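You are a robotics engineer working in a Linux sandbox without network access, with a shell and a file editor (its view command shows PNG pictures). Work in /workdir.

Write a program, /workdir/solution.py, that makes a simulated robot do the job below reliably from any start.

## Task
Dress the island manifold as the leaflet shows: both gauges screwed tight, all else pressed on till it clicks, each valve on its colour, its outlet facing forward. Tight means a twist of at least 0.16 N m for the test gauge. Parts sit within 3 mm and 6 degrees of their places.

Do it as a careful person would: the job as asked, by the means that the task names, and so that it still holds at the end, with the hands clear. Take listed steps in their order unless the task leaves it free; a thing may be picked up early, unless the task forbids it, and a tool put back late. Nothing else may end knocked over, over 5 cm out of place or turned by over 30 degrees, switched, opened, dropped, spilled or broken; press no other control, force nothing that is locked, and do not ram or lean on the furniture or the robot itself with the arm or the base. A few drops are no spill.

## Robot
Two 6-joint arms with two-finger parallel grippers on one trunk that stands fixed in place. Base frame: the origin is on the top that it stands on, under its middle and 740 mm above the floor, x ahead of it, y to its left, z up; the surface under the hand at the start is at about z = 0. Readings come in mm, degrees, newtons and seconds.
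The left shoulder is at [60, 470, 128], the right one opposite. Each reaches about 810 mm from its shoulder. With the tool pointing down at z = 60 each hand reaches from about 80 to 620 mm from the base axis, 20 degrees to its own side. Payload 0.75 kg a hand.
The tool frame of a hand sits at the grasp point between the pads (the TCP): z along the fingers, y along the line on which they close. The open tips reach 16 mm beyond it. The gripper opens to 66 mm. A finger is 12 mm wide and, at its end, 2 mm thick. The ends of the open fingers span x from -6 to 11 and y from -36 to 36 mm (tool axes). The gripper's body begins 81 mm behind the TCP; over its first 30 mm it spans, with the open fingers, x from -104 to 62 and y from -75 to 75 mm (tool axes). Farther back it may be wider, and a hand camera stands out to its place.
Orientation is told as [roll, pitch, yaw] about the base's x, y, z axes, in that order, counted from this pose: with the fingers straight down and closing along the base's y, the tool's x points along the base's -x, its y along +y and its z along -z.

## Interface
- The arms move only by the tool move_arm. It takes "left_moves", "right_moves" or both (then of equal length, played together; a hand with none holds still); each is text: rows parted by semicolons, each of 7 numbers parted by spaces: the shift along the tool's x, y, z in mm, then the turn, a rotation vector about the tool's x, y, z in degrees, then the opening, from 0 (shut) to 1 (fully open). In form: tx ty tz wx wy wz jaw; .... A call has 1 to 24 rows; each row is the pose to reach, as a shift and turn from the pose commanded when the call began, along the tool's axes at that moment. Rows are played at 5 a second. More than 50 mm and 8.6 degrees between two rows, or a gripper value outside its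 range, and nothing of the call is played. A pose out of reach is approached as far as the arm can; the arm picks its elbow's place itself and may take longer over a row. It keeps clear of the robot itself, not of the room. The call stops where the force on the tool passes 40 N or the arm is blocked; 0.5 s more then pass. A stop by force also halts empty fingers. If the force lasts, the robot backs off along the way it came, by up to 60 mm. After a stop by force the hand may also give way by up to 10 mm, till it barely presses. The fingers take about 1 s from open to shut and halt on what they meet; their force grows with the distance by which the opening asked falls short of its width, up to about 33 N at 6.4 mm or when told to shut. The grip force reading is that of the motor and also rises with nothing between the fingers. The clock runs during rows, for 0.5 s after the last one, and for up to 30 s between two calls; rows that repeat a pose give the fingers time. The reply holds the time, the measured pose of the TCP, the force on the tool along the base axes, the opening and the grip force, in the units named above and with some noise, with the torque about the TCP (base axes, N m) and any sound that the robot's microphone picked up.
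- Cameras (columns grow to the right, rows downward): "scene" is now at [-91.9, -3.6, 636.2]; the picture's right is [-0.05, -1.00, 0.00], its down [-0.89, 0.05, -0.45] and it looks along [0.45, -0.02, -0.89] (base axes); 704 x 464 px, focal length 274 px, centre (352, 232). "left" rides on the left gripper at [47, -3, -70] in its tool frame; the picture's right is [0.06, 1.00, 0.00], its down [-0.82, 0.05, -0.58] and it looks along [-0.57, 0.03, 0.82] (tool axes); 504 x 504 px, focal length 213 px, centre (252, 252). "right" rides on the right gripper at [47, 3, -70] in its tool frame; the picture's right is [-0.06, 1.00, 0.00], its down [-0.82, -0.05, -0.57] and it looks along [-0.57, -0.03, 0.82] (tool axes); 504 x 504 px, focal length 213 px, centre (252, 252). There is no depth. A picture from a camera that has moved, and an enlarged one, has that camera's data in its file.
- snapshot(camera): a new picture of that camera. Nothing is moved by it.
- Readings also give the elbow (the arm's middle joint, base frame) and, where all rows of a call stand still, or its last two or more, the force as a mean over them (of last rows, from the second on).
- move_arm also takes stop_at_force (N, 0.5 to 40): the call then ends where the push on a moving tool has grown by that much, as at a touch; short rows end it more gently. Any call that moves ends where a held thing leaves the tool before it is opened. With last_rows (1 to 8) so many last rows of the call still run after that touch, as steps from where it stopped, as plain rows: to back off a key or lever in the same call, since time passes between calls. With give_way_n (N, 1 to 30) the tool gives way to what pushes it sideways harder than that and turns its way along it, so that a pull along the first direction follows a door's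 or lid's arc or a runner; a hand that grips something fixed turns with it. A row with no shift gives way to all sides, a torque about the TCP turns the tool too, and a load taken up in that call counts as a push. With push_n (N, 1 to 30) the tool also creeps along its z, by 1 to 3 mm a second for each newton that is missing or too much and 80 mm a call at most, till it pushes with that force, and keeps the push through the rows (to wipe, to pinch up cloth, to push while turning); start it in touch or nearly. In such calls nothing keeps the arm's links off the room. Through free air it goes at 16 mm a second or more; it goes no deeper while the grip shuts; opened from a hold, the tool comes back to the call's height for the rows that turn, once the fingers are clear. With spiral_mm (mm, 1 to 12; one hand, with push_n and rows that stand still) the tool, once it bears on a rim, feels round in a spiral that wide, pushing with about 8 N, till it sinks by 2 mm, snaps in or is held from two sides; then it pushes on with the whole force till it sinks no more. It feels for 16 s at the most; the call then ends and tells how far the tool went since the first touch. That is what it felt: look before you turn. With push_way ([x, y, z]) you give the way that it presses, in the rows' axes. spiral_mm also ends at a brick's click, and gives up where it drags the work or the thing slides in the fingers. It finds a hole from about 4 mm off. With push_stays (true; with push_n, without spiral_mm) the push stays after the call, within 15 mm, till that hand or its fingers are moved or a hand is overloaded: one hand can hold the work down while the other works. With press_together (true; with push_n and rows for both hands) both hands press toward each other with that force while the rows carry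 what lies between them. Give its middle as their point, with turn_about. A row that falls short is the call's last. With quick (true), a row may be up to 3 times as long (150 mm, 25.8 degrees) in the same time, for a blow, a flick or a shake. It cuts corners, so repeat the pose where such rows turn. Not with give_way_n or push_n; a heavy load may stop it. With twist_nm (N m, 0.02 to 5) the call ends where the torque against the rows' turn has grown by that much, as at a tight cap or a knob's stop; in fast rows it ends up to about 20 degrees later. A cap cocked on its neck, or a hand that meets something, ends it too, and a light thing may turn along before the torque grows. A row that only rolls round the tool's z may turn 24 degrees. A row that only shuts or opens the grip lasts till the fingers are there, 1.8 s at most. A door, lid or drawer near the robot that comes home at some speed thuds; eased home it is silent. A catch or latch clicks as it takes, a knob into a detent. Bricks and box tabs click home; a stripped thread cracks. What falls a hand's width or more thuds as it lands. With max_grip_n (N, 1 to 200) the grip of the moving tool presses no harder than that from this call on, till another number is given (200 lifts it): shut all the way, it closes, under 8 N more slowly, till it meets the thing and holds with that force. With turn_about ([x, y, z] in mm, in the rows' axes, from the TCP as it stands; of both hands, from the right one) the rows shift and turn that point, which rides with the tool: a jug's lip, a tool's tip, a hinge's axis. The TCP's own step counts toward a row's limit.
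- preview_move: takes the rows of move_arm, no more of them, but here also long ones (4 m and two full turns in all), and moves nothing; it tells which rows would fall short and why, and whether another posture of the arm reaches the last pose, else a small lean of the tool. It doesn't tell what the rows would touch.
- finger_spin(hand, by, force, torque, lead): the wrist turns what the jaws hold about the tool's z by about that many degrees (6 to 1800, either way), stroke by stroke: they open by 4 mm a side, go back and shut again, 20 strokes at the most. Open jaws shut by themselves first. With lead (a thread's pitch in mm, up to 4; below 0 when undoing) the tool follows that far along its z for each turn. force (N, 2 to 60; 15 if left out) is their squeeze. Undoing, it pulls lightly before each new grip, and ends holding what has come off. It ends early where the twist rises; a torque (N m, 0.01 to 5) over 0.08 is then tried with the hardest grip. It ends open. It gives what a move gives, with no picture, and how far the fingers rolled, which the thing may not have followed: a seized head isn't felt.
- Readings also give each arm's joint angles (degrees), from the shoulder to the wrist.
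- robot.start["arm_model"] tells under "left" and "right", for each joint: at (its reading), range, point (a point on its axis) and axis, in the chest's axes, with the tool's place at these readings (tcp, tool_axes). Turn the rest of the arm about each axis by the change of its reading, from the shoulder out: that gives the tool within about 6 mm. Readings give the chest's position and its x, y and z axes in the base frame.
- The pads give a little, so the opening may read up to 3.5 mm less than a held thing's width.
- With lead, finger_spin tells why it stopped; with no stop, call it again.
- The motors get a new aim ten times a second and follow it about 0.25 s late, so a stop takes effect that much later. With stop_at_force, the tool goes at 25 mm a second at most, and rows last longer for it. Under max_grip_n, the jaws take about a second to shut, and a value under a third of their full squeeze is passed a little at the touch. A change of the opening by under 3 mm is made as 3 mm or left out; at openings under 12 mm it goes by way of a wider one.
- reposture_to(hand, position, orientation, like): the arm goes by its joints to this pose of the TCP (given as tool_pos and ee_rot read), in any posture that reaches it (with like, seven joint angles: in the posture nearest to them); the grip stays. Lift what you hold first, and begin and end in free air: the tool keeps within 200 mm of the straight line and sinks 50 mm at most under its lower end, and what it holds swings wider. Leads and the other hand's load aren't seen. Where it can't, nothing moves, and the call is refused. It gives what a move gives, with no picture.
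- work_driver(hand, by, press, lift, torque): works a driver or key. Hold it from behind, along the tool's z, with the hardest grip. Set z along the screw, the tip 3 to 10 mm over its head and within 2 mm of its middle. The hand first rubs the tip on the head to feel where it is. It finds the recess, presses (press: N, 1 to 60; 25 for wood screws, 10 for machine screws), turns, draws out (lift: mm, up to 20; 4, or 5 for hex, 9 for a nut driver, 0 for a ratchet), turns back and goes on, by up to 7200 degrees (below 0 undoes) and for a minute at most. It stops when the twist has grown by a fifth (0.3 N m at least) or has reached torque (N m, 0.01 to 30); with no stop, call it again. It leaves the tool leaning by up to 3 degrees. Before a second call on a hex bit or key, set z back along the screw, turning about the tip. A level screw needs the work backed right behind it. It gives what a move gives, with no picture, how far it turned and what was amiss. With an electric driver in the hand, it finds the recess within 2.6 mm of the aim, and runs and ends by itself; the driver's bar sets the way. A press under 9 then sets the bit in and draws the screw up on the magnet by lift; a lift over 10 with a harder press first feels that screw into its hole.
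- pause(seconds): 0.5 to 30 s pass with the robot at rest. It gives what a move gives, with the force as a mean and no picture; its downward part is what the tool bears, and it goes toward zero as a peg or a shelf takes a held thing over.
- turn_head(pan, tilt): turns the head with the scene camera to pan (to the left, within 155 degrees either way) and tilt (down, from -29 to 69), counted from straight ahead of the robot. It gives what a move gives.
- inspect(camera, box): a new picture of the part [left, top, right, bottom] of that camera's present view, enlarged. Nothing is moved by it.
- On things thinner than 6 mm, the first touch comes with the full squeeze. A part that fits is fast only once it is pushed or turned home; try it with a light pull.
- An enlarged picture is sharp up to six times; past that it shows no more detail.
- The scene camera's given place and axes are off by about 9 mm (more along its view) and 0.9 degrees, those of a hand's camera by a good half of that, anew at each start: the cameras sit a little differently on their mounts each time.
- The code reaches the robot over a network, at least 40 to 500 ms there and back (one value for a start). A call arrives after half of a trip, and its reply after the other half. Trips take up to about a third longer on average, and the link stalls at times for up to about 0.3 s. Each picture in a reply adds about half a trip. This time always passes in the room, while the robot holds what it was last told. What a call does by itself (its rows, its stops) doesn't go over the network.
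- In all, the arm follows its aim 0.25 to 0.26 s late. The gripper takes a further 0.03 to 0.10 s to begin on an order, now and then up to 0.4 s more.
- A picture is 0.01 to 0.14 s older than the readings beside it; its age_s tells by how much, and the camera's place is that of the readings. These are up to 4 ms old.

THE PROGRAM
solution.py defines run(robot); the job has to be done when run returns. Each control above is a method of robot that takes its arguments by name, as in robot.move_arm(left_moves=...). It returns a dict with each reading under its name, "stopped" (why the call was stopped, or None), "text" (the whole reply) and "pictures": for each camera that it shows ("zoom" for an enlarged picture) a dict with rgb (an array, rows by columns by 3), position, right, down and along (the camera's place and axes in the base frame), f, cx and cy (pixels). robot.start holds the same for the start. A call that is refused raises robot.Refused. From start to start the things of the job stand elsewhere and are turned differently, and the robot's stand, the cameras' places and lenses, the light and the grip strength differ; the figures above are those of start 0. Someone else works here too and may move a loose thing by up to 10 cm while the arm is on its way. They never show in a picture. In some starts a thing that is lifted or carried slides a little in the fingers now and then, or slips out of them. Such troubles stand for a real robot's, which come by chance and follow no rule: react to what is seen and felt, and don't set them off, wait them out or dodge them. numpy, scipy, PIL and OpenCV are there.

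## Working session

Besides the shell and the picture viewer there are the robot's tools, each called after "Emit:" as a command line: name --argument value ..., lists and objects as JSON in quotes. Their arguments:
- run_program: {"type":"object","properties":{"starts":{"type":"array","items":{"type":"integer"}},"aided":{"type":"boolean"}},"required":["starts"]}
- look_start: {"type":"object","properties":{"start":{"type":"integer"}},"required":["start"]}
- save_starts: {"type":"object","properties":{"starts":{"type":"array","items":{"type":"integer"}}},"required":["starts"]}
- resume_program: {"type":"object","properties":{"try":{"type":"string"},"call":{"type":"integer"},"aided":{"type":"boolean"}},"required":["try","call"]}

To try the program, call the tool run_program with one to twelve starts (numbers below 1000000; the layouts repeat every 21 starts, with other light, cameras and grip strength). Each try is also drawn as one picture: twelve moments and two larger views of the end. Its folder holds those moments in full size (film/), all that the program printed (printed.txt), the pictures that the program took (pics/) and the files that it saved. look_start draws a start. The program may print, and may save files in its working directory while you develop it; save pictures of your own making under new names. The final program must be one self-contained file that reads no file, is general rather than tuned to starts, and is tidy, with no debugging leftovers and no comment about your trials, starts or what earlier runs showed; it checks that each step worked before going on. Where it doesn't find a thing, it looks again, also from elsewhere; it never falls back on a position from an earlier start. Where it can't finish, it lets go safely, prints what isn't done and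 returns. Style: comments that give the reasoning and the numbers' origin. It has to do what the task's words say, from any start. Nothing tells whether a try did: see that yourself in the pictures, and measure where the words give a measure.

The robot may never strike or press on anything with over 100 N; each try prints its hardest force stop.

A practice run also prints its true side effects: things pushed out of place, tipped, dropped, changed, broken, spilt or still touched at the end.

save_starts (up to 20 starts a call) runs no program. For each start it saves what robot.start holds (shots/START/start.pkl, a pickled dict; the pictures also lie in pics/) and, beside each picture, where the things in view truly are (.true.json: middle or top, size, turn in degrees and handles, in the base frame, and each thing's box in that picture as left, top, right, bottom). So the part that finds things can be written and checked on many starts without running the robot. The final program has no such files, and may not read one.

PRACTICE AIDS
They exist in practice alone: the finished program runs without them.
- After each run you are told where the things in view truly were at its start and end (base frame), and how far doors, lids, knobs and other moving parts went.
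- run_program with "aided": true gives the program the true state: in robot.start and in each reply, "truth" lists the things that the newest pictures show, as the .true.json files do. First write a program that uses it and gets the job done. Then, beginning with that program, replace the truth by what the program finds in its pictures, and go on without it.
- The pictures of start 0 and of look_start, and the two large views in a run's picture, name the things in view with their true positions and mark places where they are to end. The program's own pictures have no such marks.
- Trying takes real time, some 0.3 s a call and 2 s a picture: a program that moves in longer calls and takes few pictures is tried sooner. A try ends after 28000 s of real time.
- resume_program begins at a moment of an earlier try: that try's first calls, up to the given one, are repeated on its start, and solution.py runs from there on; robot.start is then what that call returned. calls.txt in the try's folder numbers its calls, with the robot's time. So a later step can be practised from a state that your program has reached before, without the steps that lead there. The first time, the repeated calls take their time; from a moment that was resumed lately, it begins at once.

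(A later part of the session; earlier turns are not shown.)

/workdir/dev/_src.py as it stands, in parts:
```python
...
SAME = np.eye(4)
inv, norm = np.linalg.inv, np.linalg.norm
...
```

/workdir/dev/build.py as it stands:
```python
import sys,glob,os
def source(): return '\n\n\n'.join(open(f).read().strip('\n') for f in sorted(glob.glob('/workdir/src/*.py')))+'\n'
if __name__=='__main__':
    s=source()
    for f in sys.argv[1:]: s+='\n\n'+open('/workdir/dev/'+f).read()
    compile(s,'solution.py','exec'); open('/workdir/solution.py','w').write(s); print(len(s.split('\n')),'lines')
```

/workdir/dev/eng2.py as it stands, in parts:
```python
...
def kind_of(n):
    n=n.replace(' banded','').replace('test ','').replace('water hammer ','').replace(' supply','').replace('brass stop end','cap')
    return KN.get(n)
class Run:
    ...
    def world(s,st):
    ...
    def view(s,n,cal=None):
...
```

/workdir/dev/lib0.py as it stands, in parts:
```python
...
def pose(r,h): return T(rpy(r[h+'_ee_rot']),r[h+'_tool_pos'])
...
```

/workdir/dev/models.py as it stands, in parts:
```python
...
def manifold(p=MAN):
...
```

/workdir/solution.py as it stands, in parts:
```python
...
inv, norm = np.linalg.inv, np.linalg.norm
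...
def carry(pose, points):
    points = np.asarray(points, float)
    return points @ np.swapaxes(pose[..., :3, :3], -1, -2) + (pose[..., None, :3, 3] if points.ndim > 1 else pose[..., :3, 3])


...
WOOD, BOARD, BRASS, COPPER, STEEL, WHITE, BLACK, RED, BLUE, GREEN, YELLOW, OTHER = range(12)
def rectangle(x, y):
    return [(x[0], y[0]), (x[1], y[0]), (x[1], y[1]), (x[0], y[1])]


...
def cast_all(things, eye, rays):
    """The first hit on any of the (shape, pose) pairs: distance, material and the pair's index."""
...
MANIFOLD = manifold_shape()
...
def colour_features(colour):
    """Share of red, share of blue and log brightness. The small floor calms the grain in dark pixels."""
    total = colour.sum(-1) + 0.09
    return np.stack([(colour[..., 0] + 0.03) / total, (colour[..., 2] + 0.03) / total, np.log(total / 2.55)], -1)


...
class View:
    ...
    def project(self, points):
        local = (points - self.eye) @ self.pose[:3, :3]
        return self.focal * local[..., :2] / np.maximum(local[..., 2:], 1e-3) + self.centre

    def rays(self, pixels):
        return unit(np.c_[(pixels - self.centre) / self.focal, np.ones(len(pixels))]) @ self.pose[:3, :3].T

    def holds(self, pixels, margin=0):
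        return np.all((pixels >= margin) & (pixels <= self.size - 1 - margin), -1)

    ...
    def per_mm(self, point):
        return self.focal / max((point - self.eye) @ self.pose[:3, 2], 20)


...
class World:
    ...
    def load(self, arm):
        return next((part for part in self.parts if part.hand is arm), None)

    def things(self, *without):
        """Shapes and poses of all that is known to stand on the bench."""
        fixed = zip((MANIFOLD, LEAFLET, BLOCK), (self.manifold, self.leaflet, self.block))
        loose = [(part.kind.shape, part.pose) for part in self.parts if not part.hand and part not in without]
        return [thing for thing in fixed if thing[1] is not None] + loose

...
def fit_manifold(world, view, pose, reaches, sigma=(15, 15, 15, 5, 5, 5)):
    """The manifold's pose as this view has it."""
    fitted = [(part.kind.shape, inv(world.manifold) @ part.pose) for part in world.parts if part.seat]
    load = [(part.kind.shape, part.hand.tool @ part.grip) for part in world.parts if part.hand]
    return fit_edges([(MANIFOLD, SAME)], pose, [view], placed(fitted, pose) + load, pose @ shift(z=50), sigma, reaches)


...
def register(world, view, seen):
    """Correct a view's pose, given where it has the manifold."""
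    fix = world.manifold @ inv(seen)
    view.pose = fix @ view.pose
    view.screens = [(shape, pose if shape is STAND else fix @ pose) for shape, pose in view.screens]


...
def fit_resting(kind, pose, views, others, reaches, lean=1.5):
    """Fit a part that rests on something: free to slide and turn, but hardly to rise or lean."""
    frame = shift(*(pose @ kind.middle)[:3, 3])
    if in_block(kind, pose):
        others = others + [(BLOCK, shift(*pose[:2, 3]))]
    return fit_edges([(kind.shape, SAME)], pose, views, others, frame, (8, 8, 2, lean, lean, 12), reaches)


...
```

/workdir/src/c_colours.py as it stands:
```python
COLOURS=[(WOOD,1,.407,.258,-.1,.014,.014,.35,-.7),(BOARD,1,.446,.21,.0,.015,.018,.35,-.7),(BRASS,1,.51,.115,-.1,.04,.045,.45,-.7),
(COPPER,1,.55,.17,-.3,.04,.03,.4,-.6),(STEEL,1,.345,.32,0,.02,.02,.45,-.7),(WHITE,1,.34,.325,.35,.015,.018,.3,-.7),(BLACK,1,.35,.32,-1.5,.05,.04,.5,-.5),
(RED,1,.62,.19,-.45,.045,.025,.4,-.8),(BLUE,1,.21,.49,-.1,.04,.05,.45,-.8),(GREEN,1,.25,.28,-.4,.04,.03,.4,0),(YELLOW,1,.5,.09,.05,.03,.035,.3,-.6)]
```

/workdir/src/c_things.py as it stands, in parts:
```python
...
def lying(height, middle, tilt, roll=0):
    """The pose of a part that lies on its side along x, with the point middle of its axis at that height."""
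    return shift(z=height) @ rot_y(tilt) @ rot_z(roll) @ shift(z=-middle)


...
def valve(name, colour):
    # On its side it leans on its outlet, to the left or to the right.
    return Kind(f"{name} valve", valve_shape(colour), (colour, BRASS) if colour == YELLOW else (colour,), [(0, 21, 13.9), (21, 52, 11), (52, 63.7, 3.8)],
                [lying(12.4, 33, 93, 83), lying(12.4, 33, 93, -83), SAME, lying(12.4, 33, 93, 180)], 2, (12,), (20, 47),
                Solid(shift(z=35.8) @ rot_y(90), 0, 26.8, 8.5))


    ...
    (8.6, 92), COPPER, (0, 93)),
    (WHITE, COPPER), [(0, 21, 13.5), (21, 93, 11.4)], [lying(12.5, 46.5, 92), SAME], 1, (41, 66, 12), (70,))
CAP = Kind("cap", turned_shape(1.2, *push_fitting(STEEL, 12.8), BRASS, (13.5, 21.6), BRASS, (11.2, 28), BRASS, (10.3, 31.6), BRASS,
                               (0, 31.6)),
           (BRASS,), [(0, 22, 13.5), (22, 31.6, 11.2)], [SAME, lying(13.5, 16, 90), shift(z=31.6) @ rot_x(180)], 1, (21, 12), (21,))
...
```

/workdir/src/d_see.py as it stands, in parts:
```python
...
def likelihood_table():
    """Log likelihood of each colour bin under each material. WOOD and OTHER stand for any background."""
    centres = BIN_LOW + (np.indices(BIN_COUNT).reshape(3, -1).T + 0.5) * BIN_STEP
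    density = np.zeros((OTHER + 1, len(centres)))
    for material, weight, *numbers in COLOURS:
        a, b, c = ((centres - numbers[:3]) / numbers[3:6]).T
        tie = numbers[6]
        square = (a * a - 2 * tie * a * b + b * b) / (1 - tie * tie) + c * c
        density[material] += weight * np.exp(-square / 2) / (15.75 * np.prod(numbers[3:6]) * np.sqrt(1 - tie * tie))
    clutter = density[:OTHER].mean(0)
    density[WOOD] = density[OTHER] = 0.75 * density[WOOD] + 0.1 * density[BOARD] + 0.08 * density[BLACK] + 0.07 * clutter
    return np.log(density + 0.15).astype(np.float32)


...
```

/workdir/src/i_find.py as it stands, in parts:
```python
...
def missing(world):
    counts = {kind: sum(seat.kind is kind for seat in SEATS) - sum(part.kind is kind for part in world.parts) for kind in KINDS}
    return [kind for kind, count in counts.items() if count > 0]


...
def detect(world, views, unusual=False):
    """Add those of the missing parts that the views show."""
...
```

Emit:
run_program --starts '[0,4,6,7,8,12,16,19]'

```text
start 0: the program ran to its end; ended at 162 s after 93 calls; force stops 0; side effects: none; picture: runs/020_start0/film.png
truly, at the start (base frame, mm): red banded valve middle [196.0, 140.0, 12.0], turned 121.0 degrees; red handwheel middle [361.0, -358.0, 10.0], turned 97.0 degrees; yellow banded valve middle [199.0, 319.0, 12.0], turned 101.0 degrees; red handwheel middle [200.0, -312.0, 10.0], turned -168.0 degrees; blue banded valve middle [565.0, 450.0, 12.0], turned -124.0 degrees; blue handwheel middle [435.0, -336.0, 10.0], turned 113.0 degrees; green banded valve middle [335.0, 238.0, 12.0], turned -119.0 degrees; blue handwheel middle [235.0, -384.0, 10.0], turned 101.0 degrees; white banded valve middle [448.0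, 151.0, 12.0], turned 79.0 degrees; blue handwheel middle [123.0, -93.0, 10.0], turned 165.0 degrees; test gauge middle [496.0, -447.0, 25.0], turned -107.0 degrees; water hammer arrester middle [275.0, 421.0, 13.0], turned 43.0 degrees; red supply pipe middle [507.0, 348.0, 61.0], turned -105.0 degrees; test gauge middle [301.0, -214.0, 25.0], turned -82.0 degrees; water hammer arrester middle [450.0, -202.0, 13.0], turned -105.0 degrees; blue supply pipe middle [493.0, 294.0, 61.0], turned -105.0 degrees
truly, at the end (base frame, mm): red banded valve middle [196.0, 140.0, 12.0], turned 121.0 degrees; red handwheel middle [361.0, -358.0, 10.0], turned 97.0 degrees; yellow banded valve middle [199.0, 319.0, 12.0], turned 101.0 degrees; red handwheel middle [200.0, -312.0, 10.0], turned -168.0 degrees; blue banded valve middle [565.0, 450.0, 12.0], turned -124.0 degrees; blue handwheel middle [435.0, -336.0, 10.0], turned 113.0 degrees; green banded valve middle [335.0, 238.0, 12.0], turned -119.0 degrees; blue handwheel middle [235.0, -384.0, 10.0], turned 101.0 degrees; white banded valve middle [448.0, 151.0, 12.0], turned 79.0 degrees; blue handwheel middle [123.0, -93.0, 10.0], turned 165.0 degrees; test gauge middle [496.0, -447.0, 25.0], turned -107.0 degrees; water hammer arrester middle [275.0, 421.0, 13.0], turned 43.0 degrees; red supply pipe middle [507.0, 348.0, 61.0], turned -105.0 degrees; test gauge middle [301.0, -214.0, 25.0], turned -82.0 degrees; water hammer arrester middle [450.0, -202.0, 13.0], turned -105.0 degrees; blue supply pipe middle [493.0, 294.0, 61.0], turned -105.0 degrees
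missing ['red valve']
calls 93 pics 46 sim 162 cpu 41 real 222

start 4: the program ran to its end; ended at 143 s after 69 calls; force stops 0; side effects: none; picture: runs/020_start4/film.png
truly, at the start (base frame, mm): red banded valve middle [101.0, 79.0, 12.0], turned 158.0 degrees; red handwheel middle [64.0, -68.0, 10.0], turned -171.0 degrees; yellow banded valve middle [196.0, 475.0, 12.0], turned -137.0 degrees; red handwheel middle [432.0, -6.0, 10.0], turned 155.0 degrees; blue banded valve middle [169.0, 11.0, 12.0], turned -177.0 degrees; blue handwheel middle [158.0, -94.0, 10.0], turned 104.0 degrees; green banded valve middle [293.0, 351.0, 12.0], turned -12.0 degrees; blue handwheel middle [100.0, -268.0, 10.0], turned 56.0 degrees; white banded valve middle [135.0, 250.0, 12.0], turned -81.0 degrees; blue handwheel middle [401.0, -255.0, 10.0], turned 144.0 degrees; test gauge middle [304.0, -242.0, 25.0], turned -175.0 degrees; water hammer arrester middle [450.0, 127.0, 13.0], turned -81.0 degrees; red supply pipe middle [446.0, 334.0, 61.0], turned -104.0 degrees; test gauge middle [320.0, -327.0, 25.0], turned 7.0 degrees; water hammer arrester middle [366.0, -485.0, 13.0], turned 30.0 degrees; blue supply pipe middle [432.0, 280.0, 61.0], turned -104.0 degrees
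truly, at the end (base frame, mm): red banded valve middle [101.0, 79.0, 12.0], turned 158.0 degrees; red handwheel middle [64.0, -68.0, 10.0], turned -171.0 degrees; yellow banded valve middle [196.0, 475.0, 12.0], turned -137.0 degrees; red handwheel middle [432.0, -6.0, 10.0], turned 155.0 degrees; blue banded valve middle [169.0, 11.0, 12.0], turned -177.0 degrees; blue handwheel middle [158.0, -94.0, 10.0], turned 104.0 degrees; green banded valve middle [293.0, 351.0, 12.0], turned -12.0 degrees; blue handwheel middle [100.0, -268.0, 10.0], turned 56.0 degrees; white banded valve middle [135.0, 250.0, 12.0], turned -81.0 degrees; blue handwheel middle [401.0, -255.0, 10.0], turned 144.0 degrees; test gauge middle [304.0, -242.0, 25.0], turned -175.0 degrees; water hammer arrester middle [450.0, 127.0, 13.0], turned -81.0 degrees; red supply pipe middle [446.0, 334.0, 61.0], turned -104.0 degrees; test gauge middle [320.0, -327.0, 25.0], turned 7.0 degrees; water hammer arrester middle [366.0, -485.0, 13.0], turned 30.0 degrees; blue supply pipe middle [432.0, 280.0, 61.0], turned -104.0 degrees
missing []
calls 69 pics 35 sim 143 cpu 35 real 192

start 6: the program ran to its end; ended at 189 s after 92 calls; force stops 0; side effects: none; picture: runs/020_start6/film.png
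truly, at the start (base frame, mm): red banded valve middle [194.0, 249.0, 12.0], turned 63.0 degrees; red handwheel middle [147.0, -316.0, 10.0], turned -160.0 degrees; yellow banded valve middle [220.0, 119.0, 32.0], turned 47.0 degrees; red handwheel middle [255.0, -398.0, 10.0], turned 9.0 degrees; blue banded valve middle [436.0, 122.0, 12.0], turned 116.0 degrees; blue handwheel middle [196.0, -178.0, 10.0], turned -27.0 degrees; green banded valve middle [535.0, 263.0, 12.0], turned -172.0 degrees; blue handwheel middle [183.0, -404.0, 10.0], turned 77.0 degrees; white banded valve middle [200.0, 359.0, 12.0], turned 169.0 degrees; blue handwheel middle [139.0, -104.0, 10.0], turned -135.0 degrees; test gauge middle [438.0, -45.0, 25.0], turned 162.0 degrees; water hammer arrester middle [298.0, 250.0, 13.0], turned -30.0 degrees; red supply pipe middle [422.0, 355.0, 61.0], turned -69.0 degrees; test gauge middle [471.0, -284.0, 25.0], turned -164.0 degrees; water hammer arrester middle [296.0, -267.0, 13.0], turned 52.0 degrees; blue supply pipe middle [442.0, 303.0, 61.0], turned -69.0 degrees
truly, at the end (base frame, mm): red banded valve middle [194.0, 249.0, 12.0], turned 63.0 degrees; red handwheel middle [147.0, -316.0, 10.0], turned -160.0 degrees; yellow banded valve middle [220.0, 119.0, 32.0], turned 47.0 degrees; red handwheel middle [255.0, -398.0, 10.0], turned 9.0 degrees; blue banded valve middle [436.0, 122.0, 12.0], turned 116.0 degrees; blue handwheel middle [196.0, -178.0, 10.0], turned -27.0 degrees; green banded valve middle [535.0, 263.0, 12.0], turned -172.0 degrees; blue handwheel middle [183.0, -404.0, 10.0], turned 77.0 degrees; white banded valve middle [200.0, 359.0, 12.0], turned 169.0 degrees; blue handwheel middle [139.0, -104.0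, 10.0], turned -135.0 degrees; test gauge middle [438.0, -45.0, 25.0], turned 162.0 degrees; water hammer arrester middle [298.0, 250.0, 13.0], turned -30.0 degrees; red supply pipe middle [422.0, 355.0, 61.0], turned -69.0 degrees; test gauge middle [471.0, -284.0, 25.0], turned -164.0 degrees; water hammer arrester middle [296.0, -267.0, 13.0], turned 52.0 degrees; blue supply pipe middle [442.0, 303.0, 61.0], turned -69.0 degrees
missing ['yellow valve']
calls 92 pics 46 sim 189 cpu 39 real 236

start 7: the program ran to its end; ended at 159 s after 86 calls; force stops 0; side effects: none; picture: runs/020_start7/film.png
truly, at the start (base frame, mm): red banded valve middle [275.0, 244.0, 12.0], turned 60.0 degrees; red handwheel middle [407.0, -471.0, 10.0], turned 29.0 degrees; yellow banded valve middle [145.0, 67.0, 12.0], turned -95.0 degrees; red handwheel middle [487.0, -206.0, 10.0], turned -112.0 degrees; blue banded valve middle [38.0, 249.0, 12.0], turned -27.0 degrees; blue handwheel middle [308.0, -441.0, 10.0], turned 148.0 degrees; green banded valve middle [223.0, 505.0, 12.0], turned -110.0 degrees; blue handwheel middle [428.0, -186.0, 10.0], turned -9.0 degrees; white banded valve middle [558.0, 369.0, 12.0], turned 81.0 degrees; blue handwheel middle [390.0, -363.0, 10.0], turned -119.0 degrees; test gauge middle [78.0, -96.0, 25.0], turned 32.0 degrees; water hammer arrester middle [400.0, 153.0, 13.0], turned 132.0 degrees; red supply pipe middle [384.0, 306.0, 61.0], turned -70.0 degrees; test gauge middle [395.0, -90.0, 25.0], turned 62.0 degrees; water hammer arrester middle [334.0, -291.0, 13.0], turned -88.0 degrees; blue supply pipe middle [403.0, 253.0, 61.0], turned -70.0 degrees
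truly, at the end (base frame, mm): red banded valve middle [275.0, 244.0, 12.0], turned 60.0 degrees; red handwheel middle [407.0, -471.0, 10.0], turned 29.0 degrees; yellow banded valve middle [145.0, 67.0, 12.0], turned -95.0 degrees; red handwheel middle [487.0, -206.0, 10.0], turned -112.0 degrees; blue banded valve middle [38.0, 249.0, 12.0], turned -27.0 degrees; blue handwheel middle [308.0, -441.0, 10.0], turned 148.0 degrees; green banded valve middle [223.0, 505.0, 12.0], turned -110.0 degrees; blue handwheel middle [428.0, -186.0, 10.0], turned -9.0 degrees; white banded valve middle [558.0, 369.0, 12.0], turned 81.0 degrees; blue handwheel middle [390.0, -363.0, 10.0], turned -119.0 degrees; test gauge middle [78.0, -96.0, 25.0], turned 32.0 degrees; water hammer arrester middle [400.0, 153.0, 13.0], turned 132.0 degrees; red supply pipe middle [384.0, 306.0, 61.0], turned -70.0 degrees; test gauge middle [395.0, -90.0, 25.0], turned 62.0 degrees; water hammer arrester middle [334.0, -291.0, 13.0], turned -88.0 degrees; blue supply pipe middle [403.0, 253.0, 61.0], turned -70.0 degrees
missing []
calls 86 pics 42 sim 159 cpu 39 real 218

start 8: the program ran to its end; ended at 136 s after 75 calls; force stops 0; side effects: none; picture: runs/020_start8/film.png
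truly, at the start (base frame, mm): red banded valve middle [311.0, 238.0, 12.0], turned -123.0 degrees; red handwheel middle [115.0, -155.0, 10.0], turned 24.0 degrees; yellow banded valve middle [177.0, 200.0, 12.0], turned -149.0 degrees; red handwheel middle [443.0, -30.0, 10.0], turned -1.0 degrees; blue banded valve middle [238.0, 410.0, 12.0], turned 124.0 degrees; blue handwheel middle [461.0, -420.0, 10.0], turned 34.0 degrees; green banded valve middle [492.0, 431.0, 12.0], turned 77.0 degrees; blue handwheel middle [205.0, -514.0, 10.0], turned 90.0 degrees; white banded valve middle [454.0, 112.0, 12.0], turned -156.0 degrees; blue handwheel middle [276.0, -276.0, 10.0], turned 132.0 degrees; test gauge middle [355.0, -328.0, 25.0], turned -89.0 degrees; water hammer arrester middle [446.0, 217.0, 13.0], turned 69.0 degrees; red supply pipe middle [355.0, 375.0, 61.0], turned -117.0 degrees; test gauge middle [128.0, -236.0, 25.0], turned 178.0 degrees; water hammer arrester middle [448.0, -193.0, 13.0], turned -68.0 degrees; blue supply pipe middle [329.0, 325.0, 61.0], turned -117.0 degrees
truly, at the end (base frame, mm): red banded valve middle [311.0, 238.0, 12.0], turned -123.0 degrees; red handwheel middle [115.0, -155.0, 10.0], turned 24.0 degrees; yellow banded valve middle [177.0, 200.0, 12.0], turned -149.0 degrees; red handwheel middle [443.0, -30.0, 10.0], turned -1.0 degrees; blue banded valve middle [238.0, 410.0, 12.0], turned 124.0 degrees; blue handwheel middle [461.0, -420.0, 10.0], turned 34.0 degrees; green banded valve middle [492.0, 431.0, 12.0], turned 77.0 degrees; blue handwheel middle [205.0, -514.0, 10.0], turned 90.0 degrees; white banded valve middle [454.0, 112.0, 12.0], turned -156.0 degrees; blue handwheel middle [276.0,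 -276.0, 10.0], turned 132.0 degrees; test gauge middle [355.0, -328.0, 25.0], turned -89.0 degrees; water hammer arrester middle [446.0, 217.0, 13.0], turned 69.0 degrees; red supply pipe middle [355.0, 375.0, 61.0], turned -117.0 degrees; test gauge middle [128.0, -236.0, 25.0], turned 178.0 degrees; water hammer arrester middle [448.0, -193.0, 13.0], turned -68.0 degrees; blue supply pipe middle [329.0, 325.0, 61.0], turned -117.0 degrees
missing []
calls 75 pics 37 sim 136 cpu 39 real 198

start 12: the program ran to its end; ended at 145 s after 84 calls; force stops 0; side effects: none; picture: runs/020_start12/film.png
truly, at the start (base frame, mm): red banded valve middle [502.0, 466.0, 12.0], turned -91.0 degrees; red handwheel middle [452.0, -115.0, 10.0], turned -44.0 degrees; yellow banded valve middle [434.0, -36.0, 12.0], turned 120.0 degrees; red handwheel middle [208.0, 137.0, 10.0], turned -3.0 degrees; blue banded valve middle [255.0, 432.0, 12.0], turned 164.0 degrees; blue handwheel middle [224.0, -332.0, 10.0], turned -110.0 degrees; green banded valve middle [513.0, 335.0, 12.0], turned -33.0 degrees; blue handwheel middle [118.0, -328.0, 10.0], turned 53.0 degrees; white banded valve middle [259.0, 281.0, 12.0], turned -154.0 degrees; blue handwheel middle [403.0, -331.0, 10.0], turned -108.0 degrees; test gauge middle [528.0, -345.0, 25.0], turned 158.0 degrees; water hammer arrester middle [52.0, 225.0, 13.0], turned 71.0 degrees; red supply pipe middle [385.0, 394.0, 61.0], turned -82.0 degrees; test gauge middle [397.0, -219.0, 25.0], turned 108.0 degrees; water hammer arrester middle [312.0, -251.0, 13.0], turned 63.0 degrees; blue supply pipe middle [392.0, 338.0, 61.0], turned -82.0 degrees
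truly, at the end (base frame, mm): red banded valve middle [502.0, 466.0, 12.0], turned -91.0 degrees; red handwheel middle [452.0, -115.0, 10.0], turned -44.0 degrees; yellow banded valve middle [434.0, -36.0, 12.0], turned 120.0 degrees; red handwheel middle [208.0, 137.0, 10.0], turned -3.0 degrees; blue banded valve middle [255.0, 432.0, 12.0], turned 164.0 degrees; blue handwheel middle [224.0, -332.0, 10.0], turned -110.0 degrees; green banded valve middle [513.0, 335.0, 12.0], turned -33.0 degrees; blue handwheel middle [118.0, -328.0, 10.0], turned 53.0 degrees; white banded valve middle [259.0, 281.0, 12.0], turned -154.0 degrees; blue handwheel middle [403.0, -331.0, 10.0], turned -108.0 degrees; test gauge middle [528.0, -345.0, 25.0], turned 158.0 degrees; water hammer arrester middle [52.0, 225.0, 13.0], turned 71.0 degrees; red supply pipe middle [385.0, 394.0, 61.0], turned -82.0 degrees; test gauge middle [397.0, -219.0, 25.0], turned 108.0 degrees; water hammer arrester middle [312.0, -251.0, 13.0], turned 63.0 degrees; blue supply pipe middle [392.0, 338.0, 61.0], turned -82.0 degrees
missing []
calls 84 pics 42 sim 145 cpu 36 real 203

start 16: the program ran to its end; ended at 130 s after 68 calls; force stops 0; side effects: none; picture: runs/020_start16/film.png
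truly, at the start (base frame, mm): red banded valve middle [324.0, 262.0, 12.0], turned -91.0 degrees; red handwheel middle [564.0, -499.0, 10.0], turned 98.0 degrees; yellow banded valve middle [211.0, 397.0, 12.0], turned -5.0 degrees; red handwheel middle [156.0, 35.0, 10.0], turned 68.0 degrees; blue banded valve middle [297.0, 190.0, 12.0], turned 24.0 degrees; blue handwheel middle [171.0, -137.0, 10.0], turned -137.0 degrees; green banded valve middle [393.0, 383.0, 12.0], turned 71.0 degrees; blue handwheel middle [233.0, -428.0, 10.0], turned -55.0 degrees; white banded valve middle [32.0, 85.0, 12.0], turned 69.0 degrees; blue handwheel middle [438.0, -196.0, 10.0], turned 9.0 degrees; test gauge middle [412.0, -291.0, 25.0], turned -161.0 degrees; water hammer arrester middle [220.0, 291.0, 13.0], turned 98.0 degrees; red supply pipe middle [434.0, 315.0, 61.0], turned -85.0 degrees; test gauge middle [195.0, -508.0, 25.0], turned 85.0 degrees; water hammer arrester middle [474.0, -384.0, 13.0], turned 50.0 degrees; blue supply pipe middle [439.0, 259.0, 61.0], turned -85.0 degrees
truly, at the end (base frame, mm): red banded valve middle [324.0, 262.0, 12.0], turned -91.0 degrees; red handwheel middle [564.0, -499.0, 10.0], turned 98.0 degrees; yellow banded valve middle [211.0, 397.0, 12.0], turned -5.0 degrees; red handwheel middle [156.0, 35.0, 10.0], turned 68.0 degrees; blue banded valve middle [297.0, 190.0, 12.0], turned 24.0 degrees; blue handwheel middle [171.0, -137.0, 10.0], turned -137.0 degrees; green banded valve middle [393.0, 383.0, 12.0], turned 71.0 degrees; blue handwheel middle [233.0, -428.0, 10.0], turned -55.0 degrees; white banded valve middle [32.0, 85.0, 12.0], turned 69.0 degrees; blue handwheel middle [438.0, -196.0, 10.0], turned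 9.0 degrees; test gauge middle [412.0, -291.0, 25.0], turned -161.0 degrees; water hammer arrester middle [220.0, 291.0, 13.0], turned 98.0 degrees; red supply pipe middle [434.0, 315.0, 61.0], turned -85.0 degrees; test gauge middle [195.0, -508.0, 25.0], turned 85.0 degrees; water hammer arrester middle [474.0, -384.0, 13.0], turned 50.0 degrees; blue supply pipe middle [439.0, 259.0, 61.0], turned -85.0 degrees
missing []
calls 68 pics 35 sim 130 cpu 36 real 189

start 19: the program ran to its end; ended at 127 s after 71 calls; force stops 0; side effects: none; picture: runs/020_start19/film.png
truly, at the start (base frame, mm): red banded valve middle [155.0, 298.0, 12.0], turned 127.0 degrees; red handwheel middle [130.0, 102.0, 10.0], turned -141.0 degrees; yellow banded valve middle [406.0, 296.0, 12.0], turned -38.0 degrees; red handwheel middle [155.0, 27.0, 10.0], turned -144.0 degrees; blue banded valve middle [518.0, 343.0, 12.0], turned -112.0 degrees; blue handwheel middle [443.0, -204.0, 10.0], turned 42.0 degrees; green banded valve middle [394.0, 216.0, 12.0], turned 73.0 degrees; blue handwheel middle [255.0, -175.0, 10.0], turned 117.0 degrees; white banded valve middle [159.0, 189.0, 12.0], turned -50.0 degrees; blue handwheel middle [185.0, -185.0, 10.0], turned 155.0 degrees; test gauge middle [189.0, -275.0, 25.0], turned 2.0 degrees; water hammer arrester middle [232.0, 423.0, 13.0], turned -15.0 degrees; red supply pipe middle [353.0, 449.0, 61.0], turned -91.0 degrees; test gauge middle [164.0, -69.0, 25.0], turned 168.0 degrees; water hammer arrester middle [401.0, -114.0, 13.0], turned -109.0 degrees; blue supply pipe middle [353.0, 393.0, 61.0], turned -91.0 degrees
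truly, at the end (base frame, mm): red banded valve middle [155.0, 298.0, 12.0], turned 127.0 degrees; red handwheel middle [130.0, 102.0, 10.0], turned -141.0 degrees; yellow banded valve middle [406.0, 296.0, 12.0], turned -38.0 degrees; red handwheel middle [155.0, 27.0, 10.0], turned -144.0 degrees; blue banded valve middle [518.0, 343.0, 12.0], turned -112.0 degrees; blue handwheel middle [443.0, -204.0, 10.0], turned 42.0 degrees; green banded valve middle [394.0, 216.0, 12.0], turned 73.0 degrees; blue handwheel middle [255.0, -175.0, 10.0], turned 117.0 degrees; white banded valve middle [159.0, 189.0, 12.0], turned -50.0 degrees; blue handwheel middle [185.0, -185.0, 10.0], turned 155.0 degrees; test gauge middle [189.0, -275.0, 25.0], turned 2.0 degrees; water hammer arrester middle [232.0, 423.0, 13.0], turned -15.0 degrees; red supply pipe middle [353.0, 449.0, 61.0], turned -91.0 degrees; test gauge middle [164.0, -69.0, 25.0], turned 168.0 degrees; water hammer arrester middle [401.0, -114.0, 13.0], turned -109.0 degrees; blue supply pipe middle [353.0, 393.0, 61.0], turned -91.0 degrees
missing []
calls 71 pics 35 sim 127 cpu 36 real 188
```

```bash
cd /workdir/dev; export OMP_NUM_THREADS=1 OPENBLAS_NUM_THREADS=1
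cat > t_col.py <<'E'
from eng2 import *
rng=np.random.default_rng(0)
def all_views(r):
    W=r.world(r.T[-1]['state']); man={t['n']:t for t in r.T if t['tag']=='man'}
    first=min(man); out=[]
    for t in r.views:
        if t['n']<first: continue
        v=r.view(t['n'],W)
        if t['n'] in man: register(W,v,v.pose@inv(t['pose'])@man[t['n']]['pose'])
        out.append(v)
    return W,out
def sample(v,things,others,N):
    s,p=things[0]; P=v.project(carry(p,s.edges[:,:3])); lo=np.clip(P.min(0),2,v.size-3); hi=np.clip(P.max(0),2,v.size-3)
    u=rng.uniform(lo,hi,(N,2)).round()
    U=(u[:,None]+np.array([(0,0),(1.2,0),(-1.2,0),(0,1.2),(0,-1.2)])).reshape(-1,2)
    d,m,o=[a.reshape(-1,5) for a in cast_all(things+others+v.screens,v.eye,v.rays(U))]
    k=(o==0).all(1)&(m==m[:,:1]).all(1); u=u[k].astype(int)
    return colour_features(v.colour[u[:,1],u[:,0]]),m[k,0]
if __name__=='__main__':
  F=[];M=[];S=[];G=[]
  for i,d in enumerate(sorted(glob.glob('/workdir/runs/020_*'))):
    r=Run(d); W,V=all_views(r); print(d[-8:],{k:v.astype(int).tolist() for k,v in W.wood.items()},flush=True)
    for v in V:
        def add(f,m,g): F.append(f);M.append(m);S.append(np.full(len(m),i*3+['scene','left','right'].index(v.cam)));G.append(np.full(len(m),g))
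        for p in W.parts:
            if not v.holds(v.project(p.place),10) or v.per_mm(p.place)<.8: continue
            f=fit_resting(p.kind,p.pose,[v],W.things(p),(4,2))
            if f.share>.4 and f.count>25: add(*sample(v,[(p.kind.shape,f.pose)],W.things(p),250),1)
        if v.holds(v.project(W.manifold[:3,3])):
            f=fit_manifold(W,v,W.manifold,(3,1.5))
            if f.share>.5: add(*sample(v,[(MANIFOLD,f.pose)],[t for t in W.things() if t[0] is not MANIFOLD],900),0)
        P=np.c_[rng.uniform(0,560,400),rng.uniform(-560,560,400),np.zeros(400)]; u=v.project(P); u=u[v.holds(u,4)&((P-v.eye)@v.pose[:3,2]>20)].round()
        U=(u[:,None]+np.array([(0,0),(6,0),(-6,0),(0,6),(0,-6)])).reshape(-1,2)
        k=np.isinf(cast_all(W.things()+v.screens,v.eye,v.rays(U))[0]).reshape(-1,5).all(1); u=u[k].astype(int)
        add(colour_features(v.colour[u[:,1],u[:,0]]),np.full(len(u),WOOD),2)
  pickle.dump([np.concatenate(a) for a in (F,M,S,G)],open('cols.pkl','wb'))
E
time python3 t_col.py; python3 - <<'E'
import pickle,numpy as np,cv2
F,M,S,G=pickle.load(open('cols.pkl','rb'))
names='WOOD BOARD BRASS COPPER STEEL WHITE BLACK RED BLUE GREEN YELLOW'.split()
ims=[]
for m,n in enumerate(names):
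    f=F[M==m]; im=np.full((300,600,3),255,np.uint8)
    for (a,b,c),g in list(zip(f,G[M==m]))[::max(1,len(f)//5000)]:
        col=(200,0,0) if g==0 else (0,0,220)
        cv2.circle(im,(int((a-.05)*390),int(300-b*420)),0,col); cv2.circle(im,(300+int((a-.05)*390),int(300-(c+2.6)*78)),0,col)
    cv2.circle(im,(int((.407-.05)*390),int(300-.258*420)),4,(0,160,0)); cv2.circle(im,(300+int((.407-.05)*390),int(300-2.6*78)),4,(0,160,0))
    cv2.putText(im,f'{n} {len(f)}',(5,20),0,.6,(0,0,0),2); cv2.rectangle(im,(0,0),(599,299),(0,0,0)); ims.append(im)
ims.append(ims[0]*0)
cv2.imwrite('../pics/a.png',np.vstack([np.hstack(ims[i:i+3]) for i in range(0,12,3)]))
E
```

```text
0_start0 {'left': [120, 104, 77], 'right': [148, 119, 86], 'scene': [135, 102, 72]}
_start12 {'left': [181, 141, 94], 'right': [140, 112, 78], 'scene': [149, 120, 84]}
_start16 {'left': [131, 102, 75], 'right': [155, 116, 81], 'scene': [129, 97, 68]}
_start19 {'left': [104, 88, 64], 'right': [154, 116, 79], 'scene': [121, 92, 67]}
0_start4 {'left': [146, 118, 79], 'right': [191, 158, 110], 'scene': [136, 106, 73]}
0_start6 {'left': [111, 94, 68], 'right': [141, 113, 80], 'scene': [133, 113, 84]}
0_start7 {'left': [131, 98, 63], 'right': [159, 127, 85], 'scene': [144, 110, 73]}
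0_start8 {'left': [124, 100, 73], 'right': [147, 121, 90], 'scene': [123, 106, 79]}
real	1m38.388s
user	1m33.648s
sys	0m4.613s
```

View /workdir/pics/a.png

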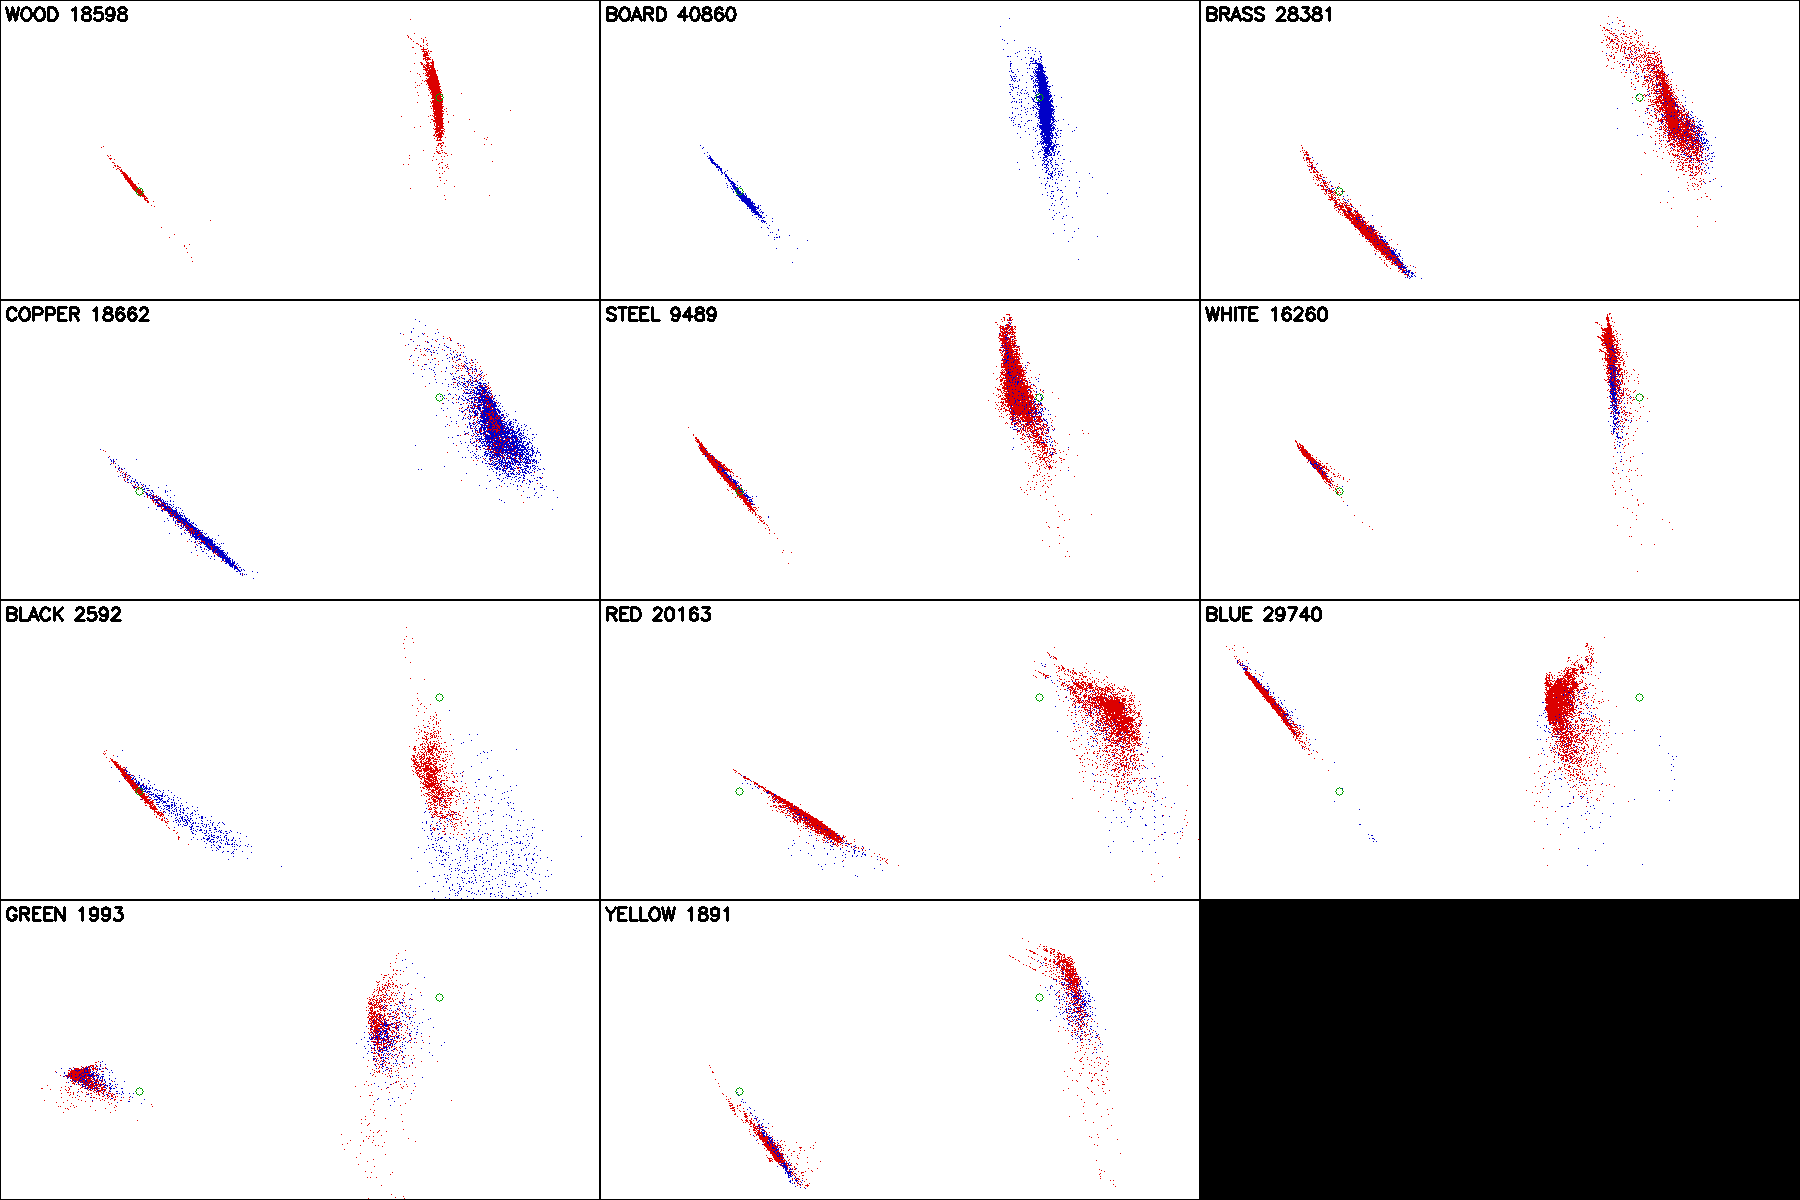

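```bash
cd /workdir/dev; export OMP_NUM_THREADS=1 OPENBLAS_NUM_THREADS=1; cat > t_gmm.py <<'E'
import pickle,numpy as np
F,M,S,G=pickle.load(open('cols.pkl','rb'))
names='WOOD BOARD BRASS COPPER STEEL WHITE BLACK RED BLUE GREEN YELLOW'.split()
K=dict(WOOD=3,BOARD=2,BRASS=3,COPPER=2,STEEL=2,WHITE=2,BLACK=2,RED=2,BLUE=2,GREEN=2,YELLOW=2)
rng=np.random.default_rng(0); out=[]
J=np.diag([.0045,.0045,.13])**2
for m,n in enumerate(names):
    f=F[M==m]; f=f[rng.permutation(len(f))[:8000]].astype(float); k=K[n]
    o=np.argsort(f[:,2]); mu=np.array([f[i].mean(0) for i in np.array_split(o,k)]); C=np.array([np.cov(f.T)]*k); w=np.ones(k)/k
    for it in range(80):
        d=f[:,None]-mu; P=np.linalg.inv(C)
        p=w*np.exp(-.5*np.einsum('nki,kij,nkj->nk',d,P,d))/np.sqrt(np.linalg.det(C))/15.75
        R=p/(p.sum(1,keepdims=True)+.1); w=R.sum(0)/R.sum(); mu=(R.T@f)/R.sum(0)[:,None]; d=f[:,None]-mu
        C=np.einsum('nk,nki,nkj->kij',R,d,d)/R.sum(0)[:,None,None]+J*.3
    for i in np.argsort(-w):
        c=C[i]+J*.7; s=np.sqrt(np.diag(c)); t=c/np.outer(s,s)
        out.append('(%s, %.2f, (%.3f, %.3f, %.2f), (%.3f, %.3f, %.2f), (%.2f, %.2f, %.2f))'%(n,w[i],*mu[i],*s,t[0,1],t[0,2],t[1,2]))
open('../src/c_colours.py','w').write('''# How each material looks, measured over pictures of all three cameras in varied light, as a few normal
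# distributions each: weight; mean and spread of the three colour features; their correlations.
COLOURS = [
'''+''.join('    %s,\n'%o for o in out)+']\n')
E
python3 t_gmm.py; cat ../src/c_colours.py; python3 - <<'E'
s=open('/workdir/src/d_see.py').read()
a=s.index('    for material, weight, *numbers'); b=s.index('    clutter =')
s=s[:a]+'''    for material, weight, mean, spread, (a, b, c) in COLOURS:
        covariance = np.outer(spread, spread) * [[1, a, b], [a, 1, c], [b, c, 1]]
        square = np.sum((centres - mean) @ inv(covariance) * (centres - mean), 1)
        density[material] += weight * np.exp(-square / 2) / np.sqrt(np.linalg.det(2 * np.pi * covariance))
'''+s[b:]
s=s.replace('0.75 * density[WOOD] + 0.1 * density[BOARD] + 0.08 * density[BLACK] + 0.07 * clutter','0.8 * density[WOOD] + 0.1 * density[BOARD] + 0.05 * density[BLACK] + 0.05 * clutter')
open('/workdir/src/d_see.py','w').write(s)
s=open('/workdir/src/c_things.py').read()
s=s.replace('SAME, lying(12.4, 33, 93, 180)], 2,','SAME, lying(12.4, 33, 93, 180)], 3,').replace('[lying(12.5, 46.5, 92), SAME], 1,','[lying(12.5, 46.5, 92), SAME], 2,')
open('/workdir/src/c_things.py','w').write(s)
E
cat > t_det.py <<'E'
from eng2 import *
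import eng2
def survey_views(r):
    W=r.world(r.T[-1]['state']); W.parts=[]; W.block=None; man={t['n']:t for t in r.T if t['tag']=='man'}
    ns=[t['n'] for t in r.views if t['n']>max(man) and t['camera']=='scene']; V=[r.view(n,W) for n in ns[1:] if r.byn[n]['state']['parts']==[]][-6:]
    for n in man:
        v=r.view(n,W); register(W,v,v.pose@inv(r.byn[n]['pose'])@man[n]['pose']); V.append(v)
    return W,V
def shot_truth(k):
    th={}
    for f in glob.glob(f'/workdir/shots/{k}/pics/*.true.json'):
        for t in json.load(open(f))['things']: th[(t['name'],tuple(t['centre']))]=t
    return [t for t in th.values() if kind_of(t['name'])]
if __name__=='__main__':
  for name in sys.argv[2:]:
    r=Run(name); W,V=survey_views(r); T=shot_truth(int(name.split('start')[1])%21); good=[]
    def debug(c,f,o):
        p=(f.pose@c.kind.middle)[:3,3]; d=[(norm(p[:2]-t['centre'][:2]),t['name']) for t in T]
        ok=(kind_of(min(d)[1]) is c.kind and min(d)[0]<16) or (c.kind is CAP and min(d)[0]>55)
        if ok: good.append((c.share,f.share,c.area))
        if not ok or min(c.share,f.share)<float(sys.argv[1]): print('  %-15s'%c.kind.name,p.round(0),'ev %.2f area %4.0f edge %.2f/%d ovl %.0f'%(c.share,c.area,f.share,f.count,o),'ok' if ok else '%.0f %s'%min(d))
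    eng2.debug=debug; t=time.time(); detect(W,V); print(name,'missing',[k.name for k in missing(W)],'%.1f s'%(time.time()-t),np.mean(good,0),flush=True)
    pickle.dump(dict(parts=[(p.kind.name,p.pose) for p in W.parts],manifold=W.manifold,leaflet=W.leaflet),open(r.d+'/parts.pkl','wb'))
E
python3 t_det.py .5 019_start2 019_start3 019_start10 020_start{0,4,6,7,8,12,16,19}
```

```text
# How each material looks, measured over pictures of all three cameras in varied light, as a few normal
# distributions each: weight; mean and spread of the three colour features; their correlations.
COLOURS = [
    (WOOD, 0.89, (0.401, 0.263, 0.00), (0.008, 0.007, 0.22), (-0.59, -0.43, 0.34)),
    (WOOD, 0.09, (0.380, 0.285, 0.32), (0.013, 0.014, 0.23), (-0.87, -0.55, 0.53)),
    (WOOD, 0.02, (0.406, 0.258, -0.58), (0.012, 0.013, 0.28), (-0.83, -0.34, 0.37)),
    (BOARD, 0.90, (0.422, 0.239, -0.12), (0.010, 0.010, 0.30), (-0.76, -0.46, 0.41)),
    (BOARD, 0.10, (0.403, 0.260, -0.38), (0.045, 0.049, 0.57), (-0.99, -0.76, 0.77)),
    (BRASS, 0.47, (0.483, 0.152, -0.10), (0.016, 0.016, 0.27), (-0.87, -0.66, 0.59)),
    (BRASS, 0.40, (0.521, 0.126, -0.49), (0.034, 0.035, 0.28), (-0.95, -0.49, 0.47)),
    (BRASS, 0.13, (0.404, 0.236, 0.43), (0.043, 0.051, 0.31), (-0.96, -0.65, 0.56)),
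    (COPPER, 0.94, (0.553, 0.160, -0.39), (0.039, 0.031, 0.34), (-0.97, -0.68, 0.67)),
    (COPPER, 0.06, (0.462, 0.228, -0.03), (0.070, 0.058, 0.58), (-0.97, -0.83, 0.77)),
    (STEEL, 0.80, (0.338, 0.331, 0.26), (0.016, 0.018, 0.34), (-0.91, -0.49, 0.47)),
    (STEEL, 0.20, (0.389, 0.277, -0.23), (0.026, 0.030, 0.35), (-0.94, -0.69, 0.71)),
    (WHITE, 0.83, (0.333, 0.336, 0.56), (0.009, 0.009, 0.25), (-0.69, -0.42, 0.41)),
    (WHITE, 0.17, (0.347, 0.320, 0.11), (0.022, 0.024, 0.51), (-0.94, -0.57, 0.57)),
    (BLACK, 0.73, (0.393, 0.274, -1.03), (0.026, 0.029, 0.35), (-0.96, -0.43, 0.41)),
    (BLACK, 0.27, (0.516, 0.205, -2.05), (0.077, 0.049, 0.46), (-0.93, -0.01, -0.18)),
    (RED, 0.80, (0.586, 0.197, -0.16), (0.048, 0.029, 0.25), (-0.98, -0.59, 0.59)),
    (RED, 0.20, (0.607, 0.172, -0.68), (0.047, 0.026, 0.40), (-0.93, -0.50, 0.54)),
    (BLUE, 0.73, (0.199, 0.509, -0.06), (0.019, 0.022, 0.24), (-0.94, 0.20, -0.25)),
    (BLUE, 0.27, (0.244, 0.460, -0.42), (0.033, 0.039, 0.47), (-0.97, 0.25, -0.29)),
    (GREEN, 0.59, (0.252, 0.298, -0.36), (0.015, 0.010, 0.27), (-0.09, -0.03, 0.37)),
    (GREEN, 0.41, (0.290, 0.278, -0.52), (0.031, 0.021, 0.49), (-0.30, 0.31, 0.52)),
    (YELLOW, 0.89, (0.497, 0.117, 0.02), (0.026, 0.032, 0.38), (-0.91, -0.67, 0.46)),
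    (YELLOW, 0.11, (0.431, 0.184, 0.45), (0.036, 0.042, 0.18), (-0.95, -0.27, 0.28)),
]
  cap             [382. 327.  15.] ev 0.59 area  503 edge 0.29/10 ovl -18 17 red supply pipe
019_start2 missing [] 9.1 s [   0.78    0.8  1375.  ]
  white valve     [506. 494.  13.] ev 0.48 area 1071 edge 0.64/169 ovl 30 ok
019_start3 missing [] 8.6 s [   0.79    0.82 1340.71]
  arrester        [259. 180.  12.] ev 0.38 area  226 edge 0.73/117 ovl -4 ok
019_start10 missing [] 7.4 s [   0.8     0.85 1273.33]
  cap             [333. 244.  16.] ev 0.67 area  659 edge 0.28/39 ovl 17 6 green banded valve
  cap             [200. 145.  15.] ev 0.53 area  589 edge 0.61/73 ovl 14 6 red banded valve
  blue pipe       [ -3. -22.  61.] ev 0.51 area  207 edge 0.11/4 ovl -27 144 blue handwheel
  red valve       [199. 138.  13.] ev 0.47 area  549 edge 0.73/288 ovl -9 ok
  red valve       [199. 138.  12.] ev 0.45 area  512 edge 0.72/259 ovl -9 ok
  red valve       [199. 138.  12.] ev 0.37 area  487 edge 0.72/259 ovl -9 ok
020_start0 missing ['red valve'] 14.3 s [   0.7     0.83 1034.25]
  gauge           [276. 640.  25.] ev 0.35 area 1290 edge 0.02/4 ovl 30 183 yellow banded valve
  gauge           [224. 647.  25.] ev 0.31 area 1244 edge 0.05/9 ovl 30 175 yellow banded valve
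  blue pipe       [  3. -23.  61.] ev 0.85 area  252 edge 0.07/3 ovl -26 75 red handwheel
  cap             [425. 321.  16.] ev 0.46 area  499 edge 0.22/6 ovl -17 24 red supply pipe
  cap             [677. 626.  16.] ev 0.35 area  366 edge 0.24/22 ovl 30 ok
  arrester        [ 375. -480.   13.] ev 0.47 area 1321 edge 0.75/271 ovl 30 ok
020_start4 missing [] 8.3 s [   0.77    0.78 1287.94]
  white valve     [221. 356.  11.] ev 0.65 area 1288 edge 0.77/365 ovl 30 21 white banded valve
  blue handwheel  [21. -1. 10.] ev 0.74 area  343 edge 0.61/19 ovl -20 157 blue handwheel
  blue pipe       [26. -9. 61.] ev 0.50 area  292 edge 0.13/6 ovl -27 147 blue handwheel
  blue pipe       [ 16. -21.  61.] ev 0.43 area  254 edge 0.13/6 ovl -26 148 blue handwheel
  blue valve      [ 9. 12. 12.] ev 0.50 area  216 edge 0.14/14 ovl -27 174 blue handwheel
  blue handwheel  [ 18. -21.   9.] ev 0.35 area  257 edge 0.16/9 ovl -20 146 blue handwheel
  green valve     [553. 258.  13.] ev 0.66 area 1190 edge 0.88/477 ovl 30 18 green banded valve
  blue valve      [450. 110.  12.] ev 0.64 area 1187 edge 0.71/254 ovl 1 19 blue banded valve
020_start6 missing [] 8.3 s [   0.8     0.81 1198.67]
  arrester        [ 337. -291.   12.] ev 0.46 area 1647 edge 0.83/463 ovl 30 ok
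  white valve     [562. 363.  12.] ev 0.40 area  564 edge 0.82/178 ovl 30 ok
020_start7 missing [] 7.2 s [   0.74    0.83 1306.52]
  cap             [314. 242.  15.] ev 0.63 area  672 edge 0.32/55 ovl 18 4 red banded valve
  white valve     [324. 667.  12.] ev 0.38 area  444 edge 0.10/9 ovl 30 271 blue banded valve
  blue pipe       [ 14. -20.  61.] ev 0.55 area  249 edge 0.31/15 ovl -27 168 red handwheel
  arrester        [ 451. -192.   11.] ev 0.45 area 1480 edge 0.82/405 ovl 10 ok
  red valve       [313. 245.  12.] ev 0.50 area  660 edge 0.86/326 ovl -10 ok
  red valve       [313. 245.  12.] ev 0.44 area  569 edge 0.79/262 ovl -10 ok
  red valve       [313. 245.  12.] ev 0.44 area  577 edge 0.78/262 ovl -10 ok
  red valve       [313. 245.  12.] ev 0.41 area  576 edge 0.76/274 ovl -10 ok
020_start8 missing ['red valve'] 16.2 s [   0.69    0.83 1014.25]
  blue pipe       [  7. -18.  61.] ev 0.60 area  230 edge 0.20/10 ovl -29 247 water hammer arrester
  red valve       [501. 477.  13.] ev 0.41 area  802 edge 0.61/148 ovl 30 ok
020_start12 missing [] 7.5 s [   0.79    0.78 1330.59]
  cap             [314. 266.  15.] ev 0.61 area  687 edge 0.23/36 ovl 30 10 red banded valve
  blue pipe       [ -2. -23.  61.] ev 0.57 area  215 edge 0.15/6 ovl -26 113 white banded valve
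  gauge           [ 192. -504.   25.] ev 0.43 area  219 edge 0.42/22 ovl -5 ok
020_start16 missing [] 6.6 s [   0.77    0.81 1222.32]
  blue pipe       [  3. -24.  61.] ev 0.82 area  272 edge 0.24/14 ovl -27 161 red handwheel
020_start19 missing [] 7.8 s [   0.8     0.85 1341.38]
```

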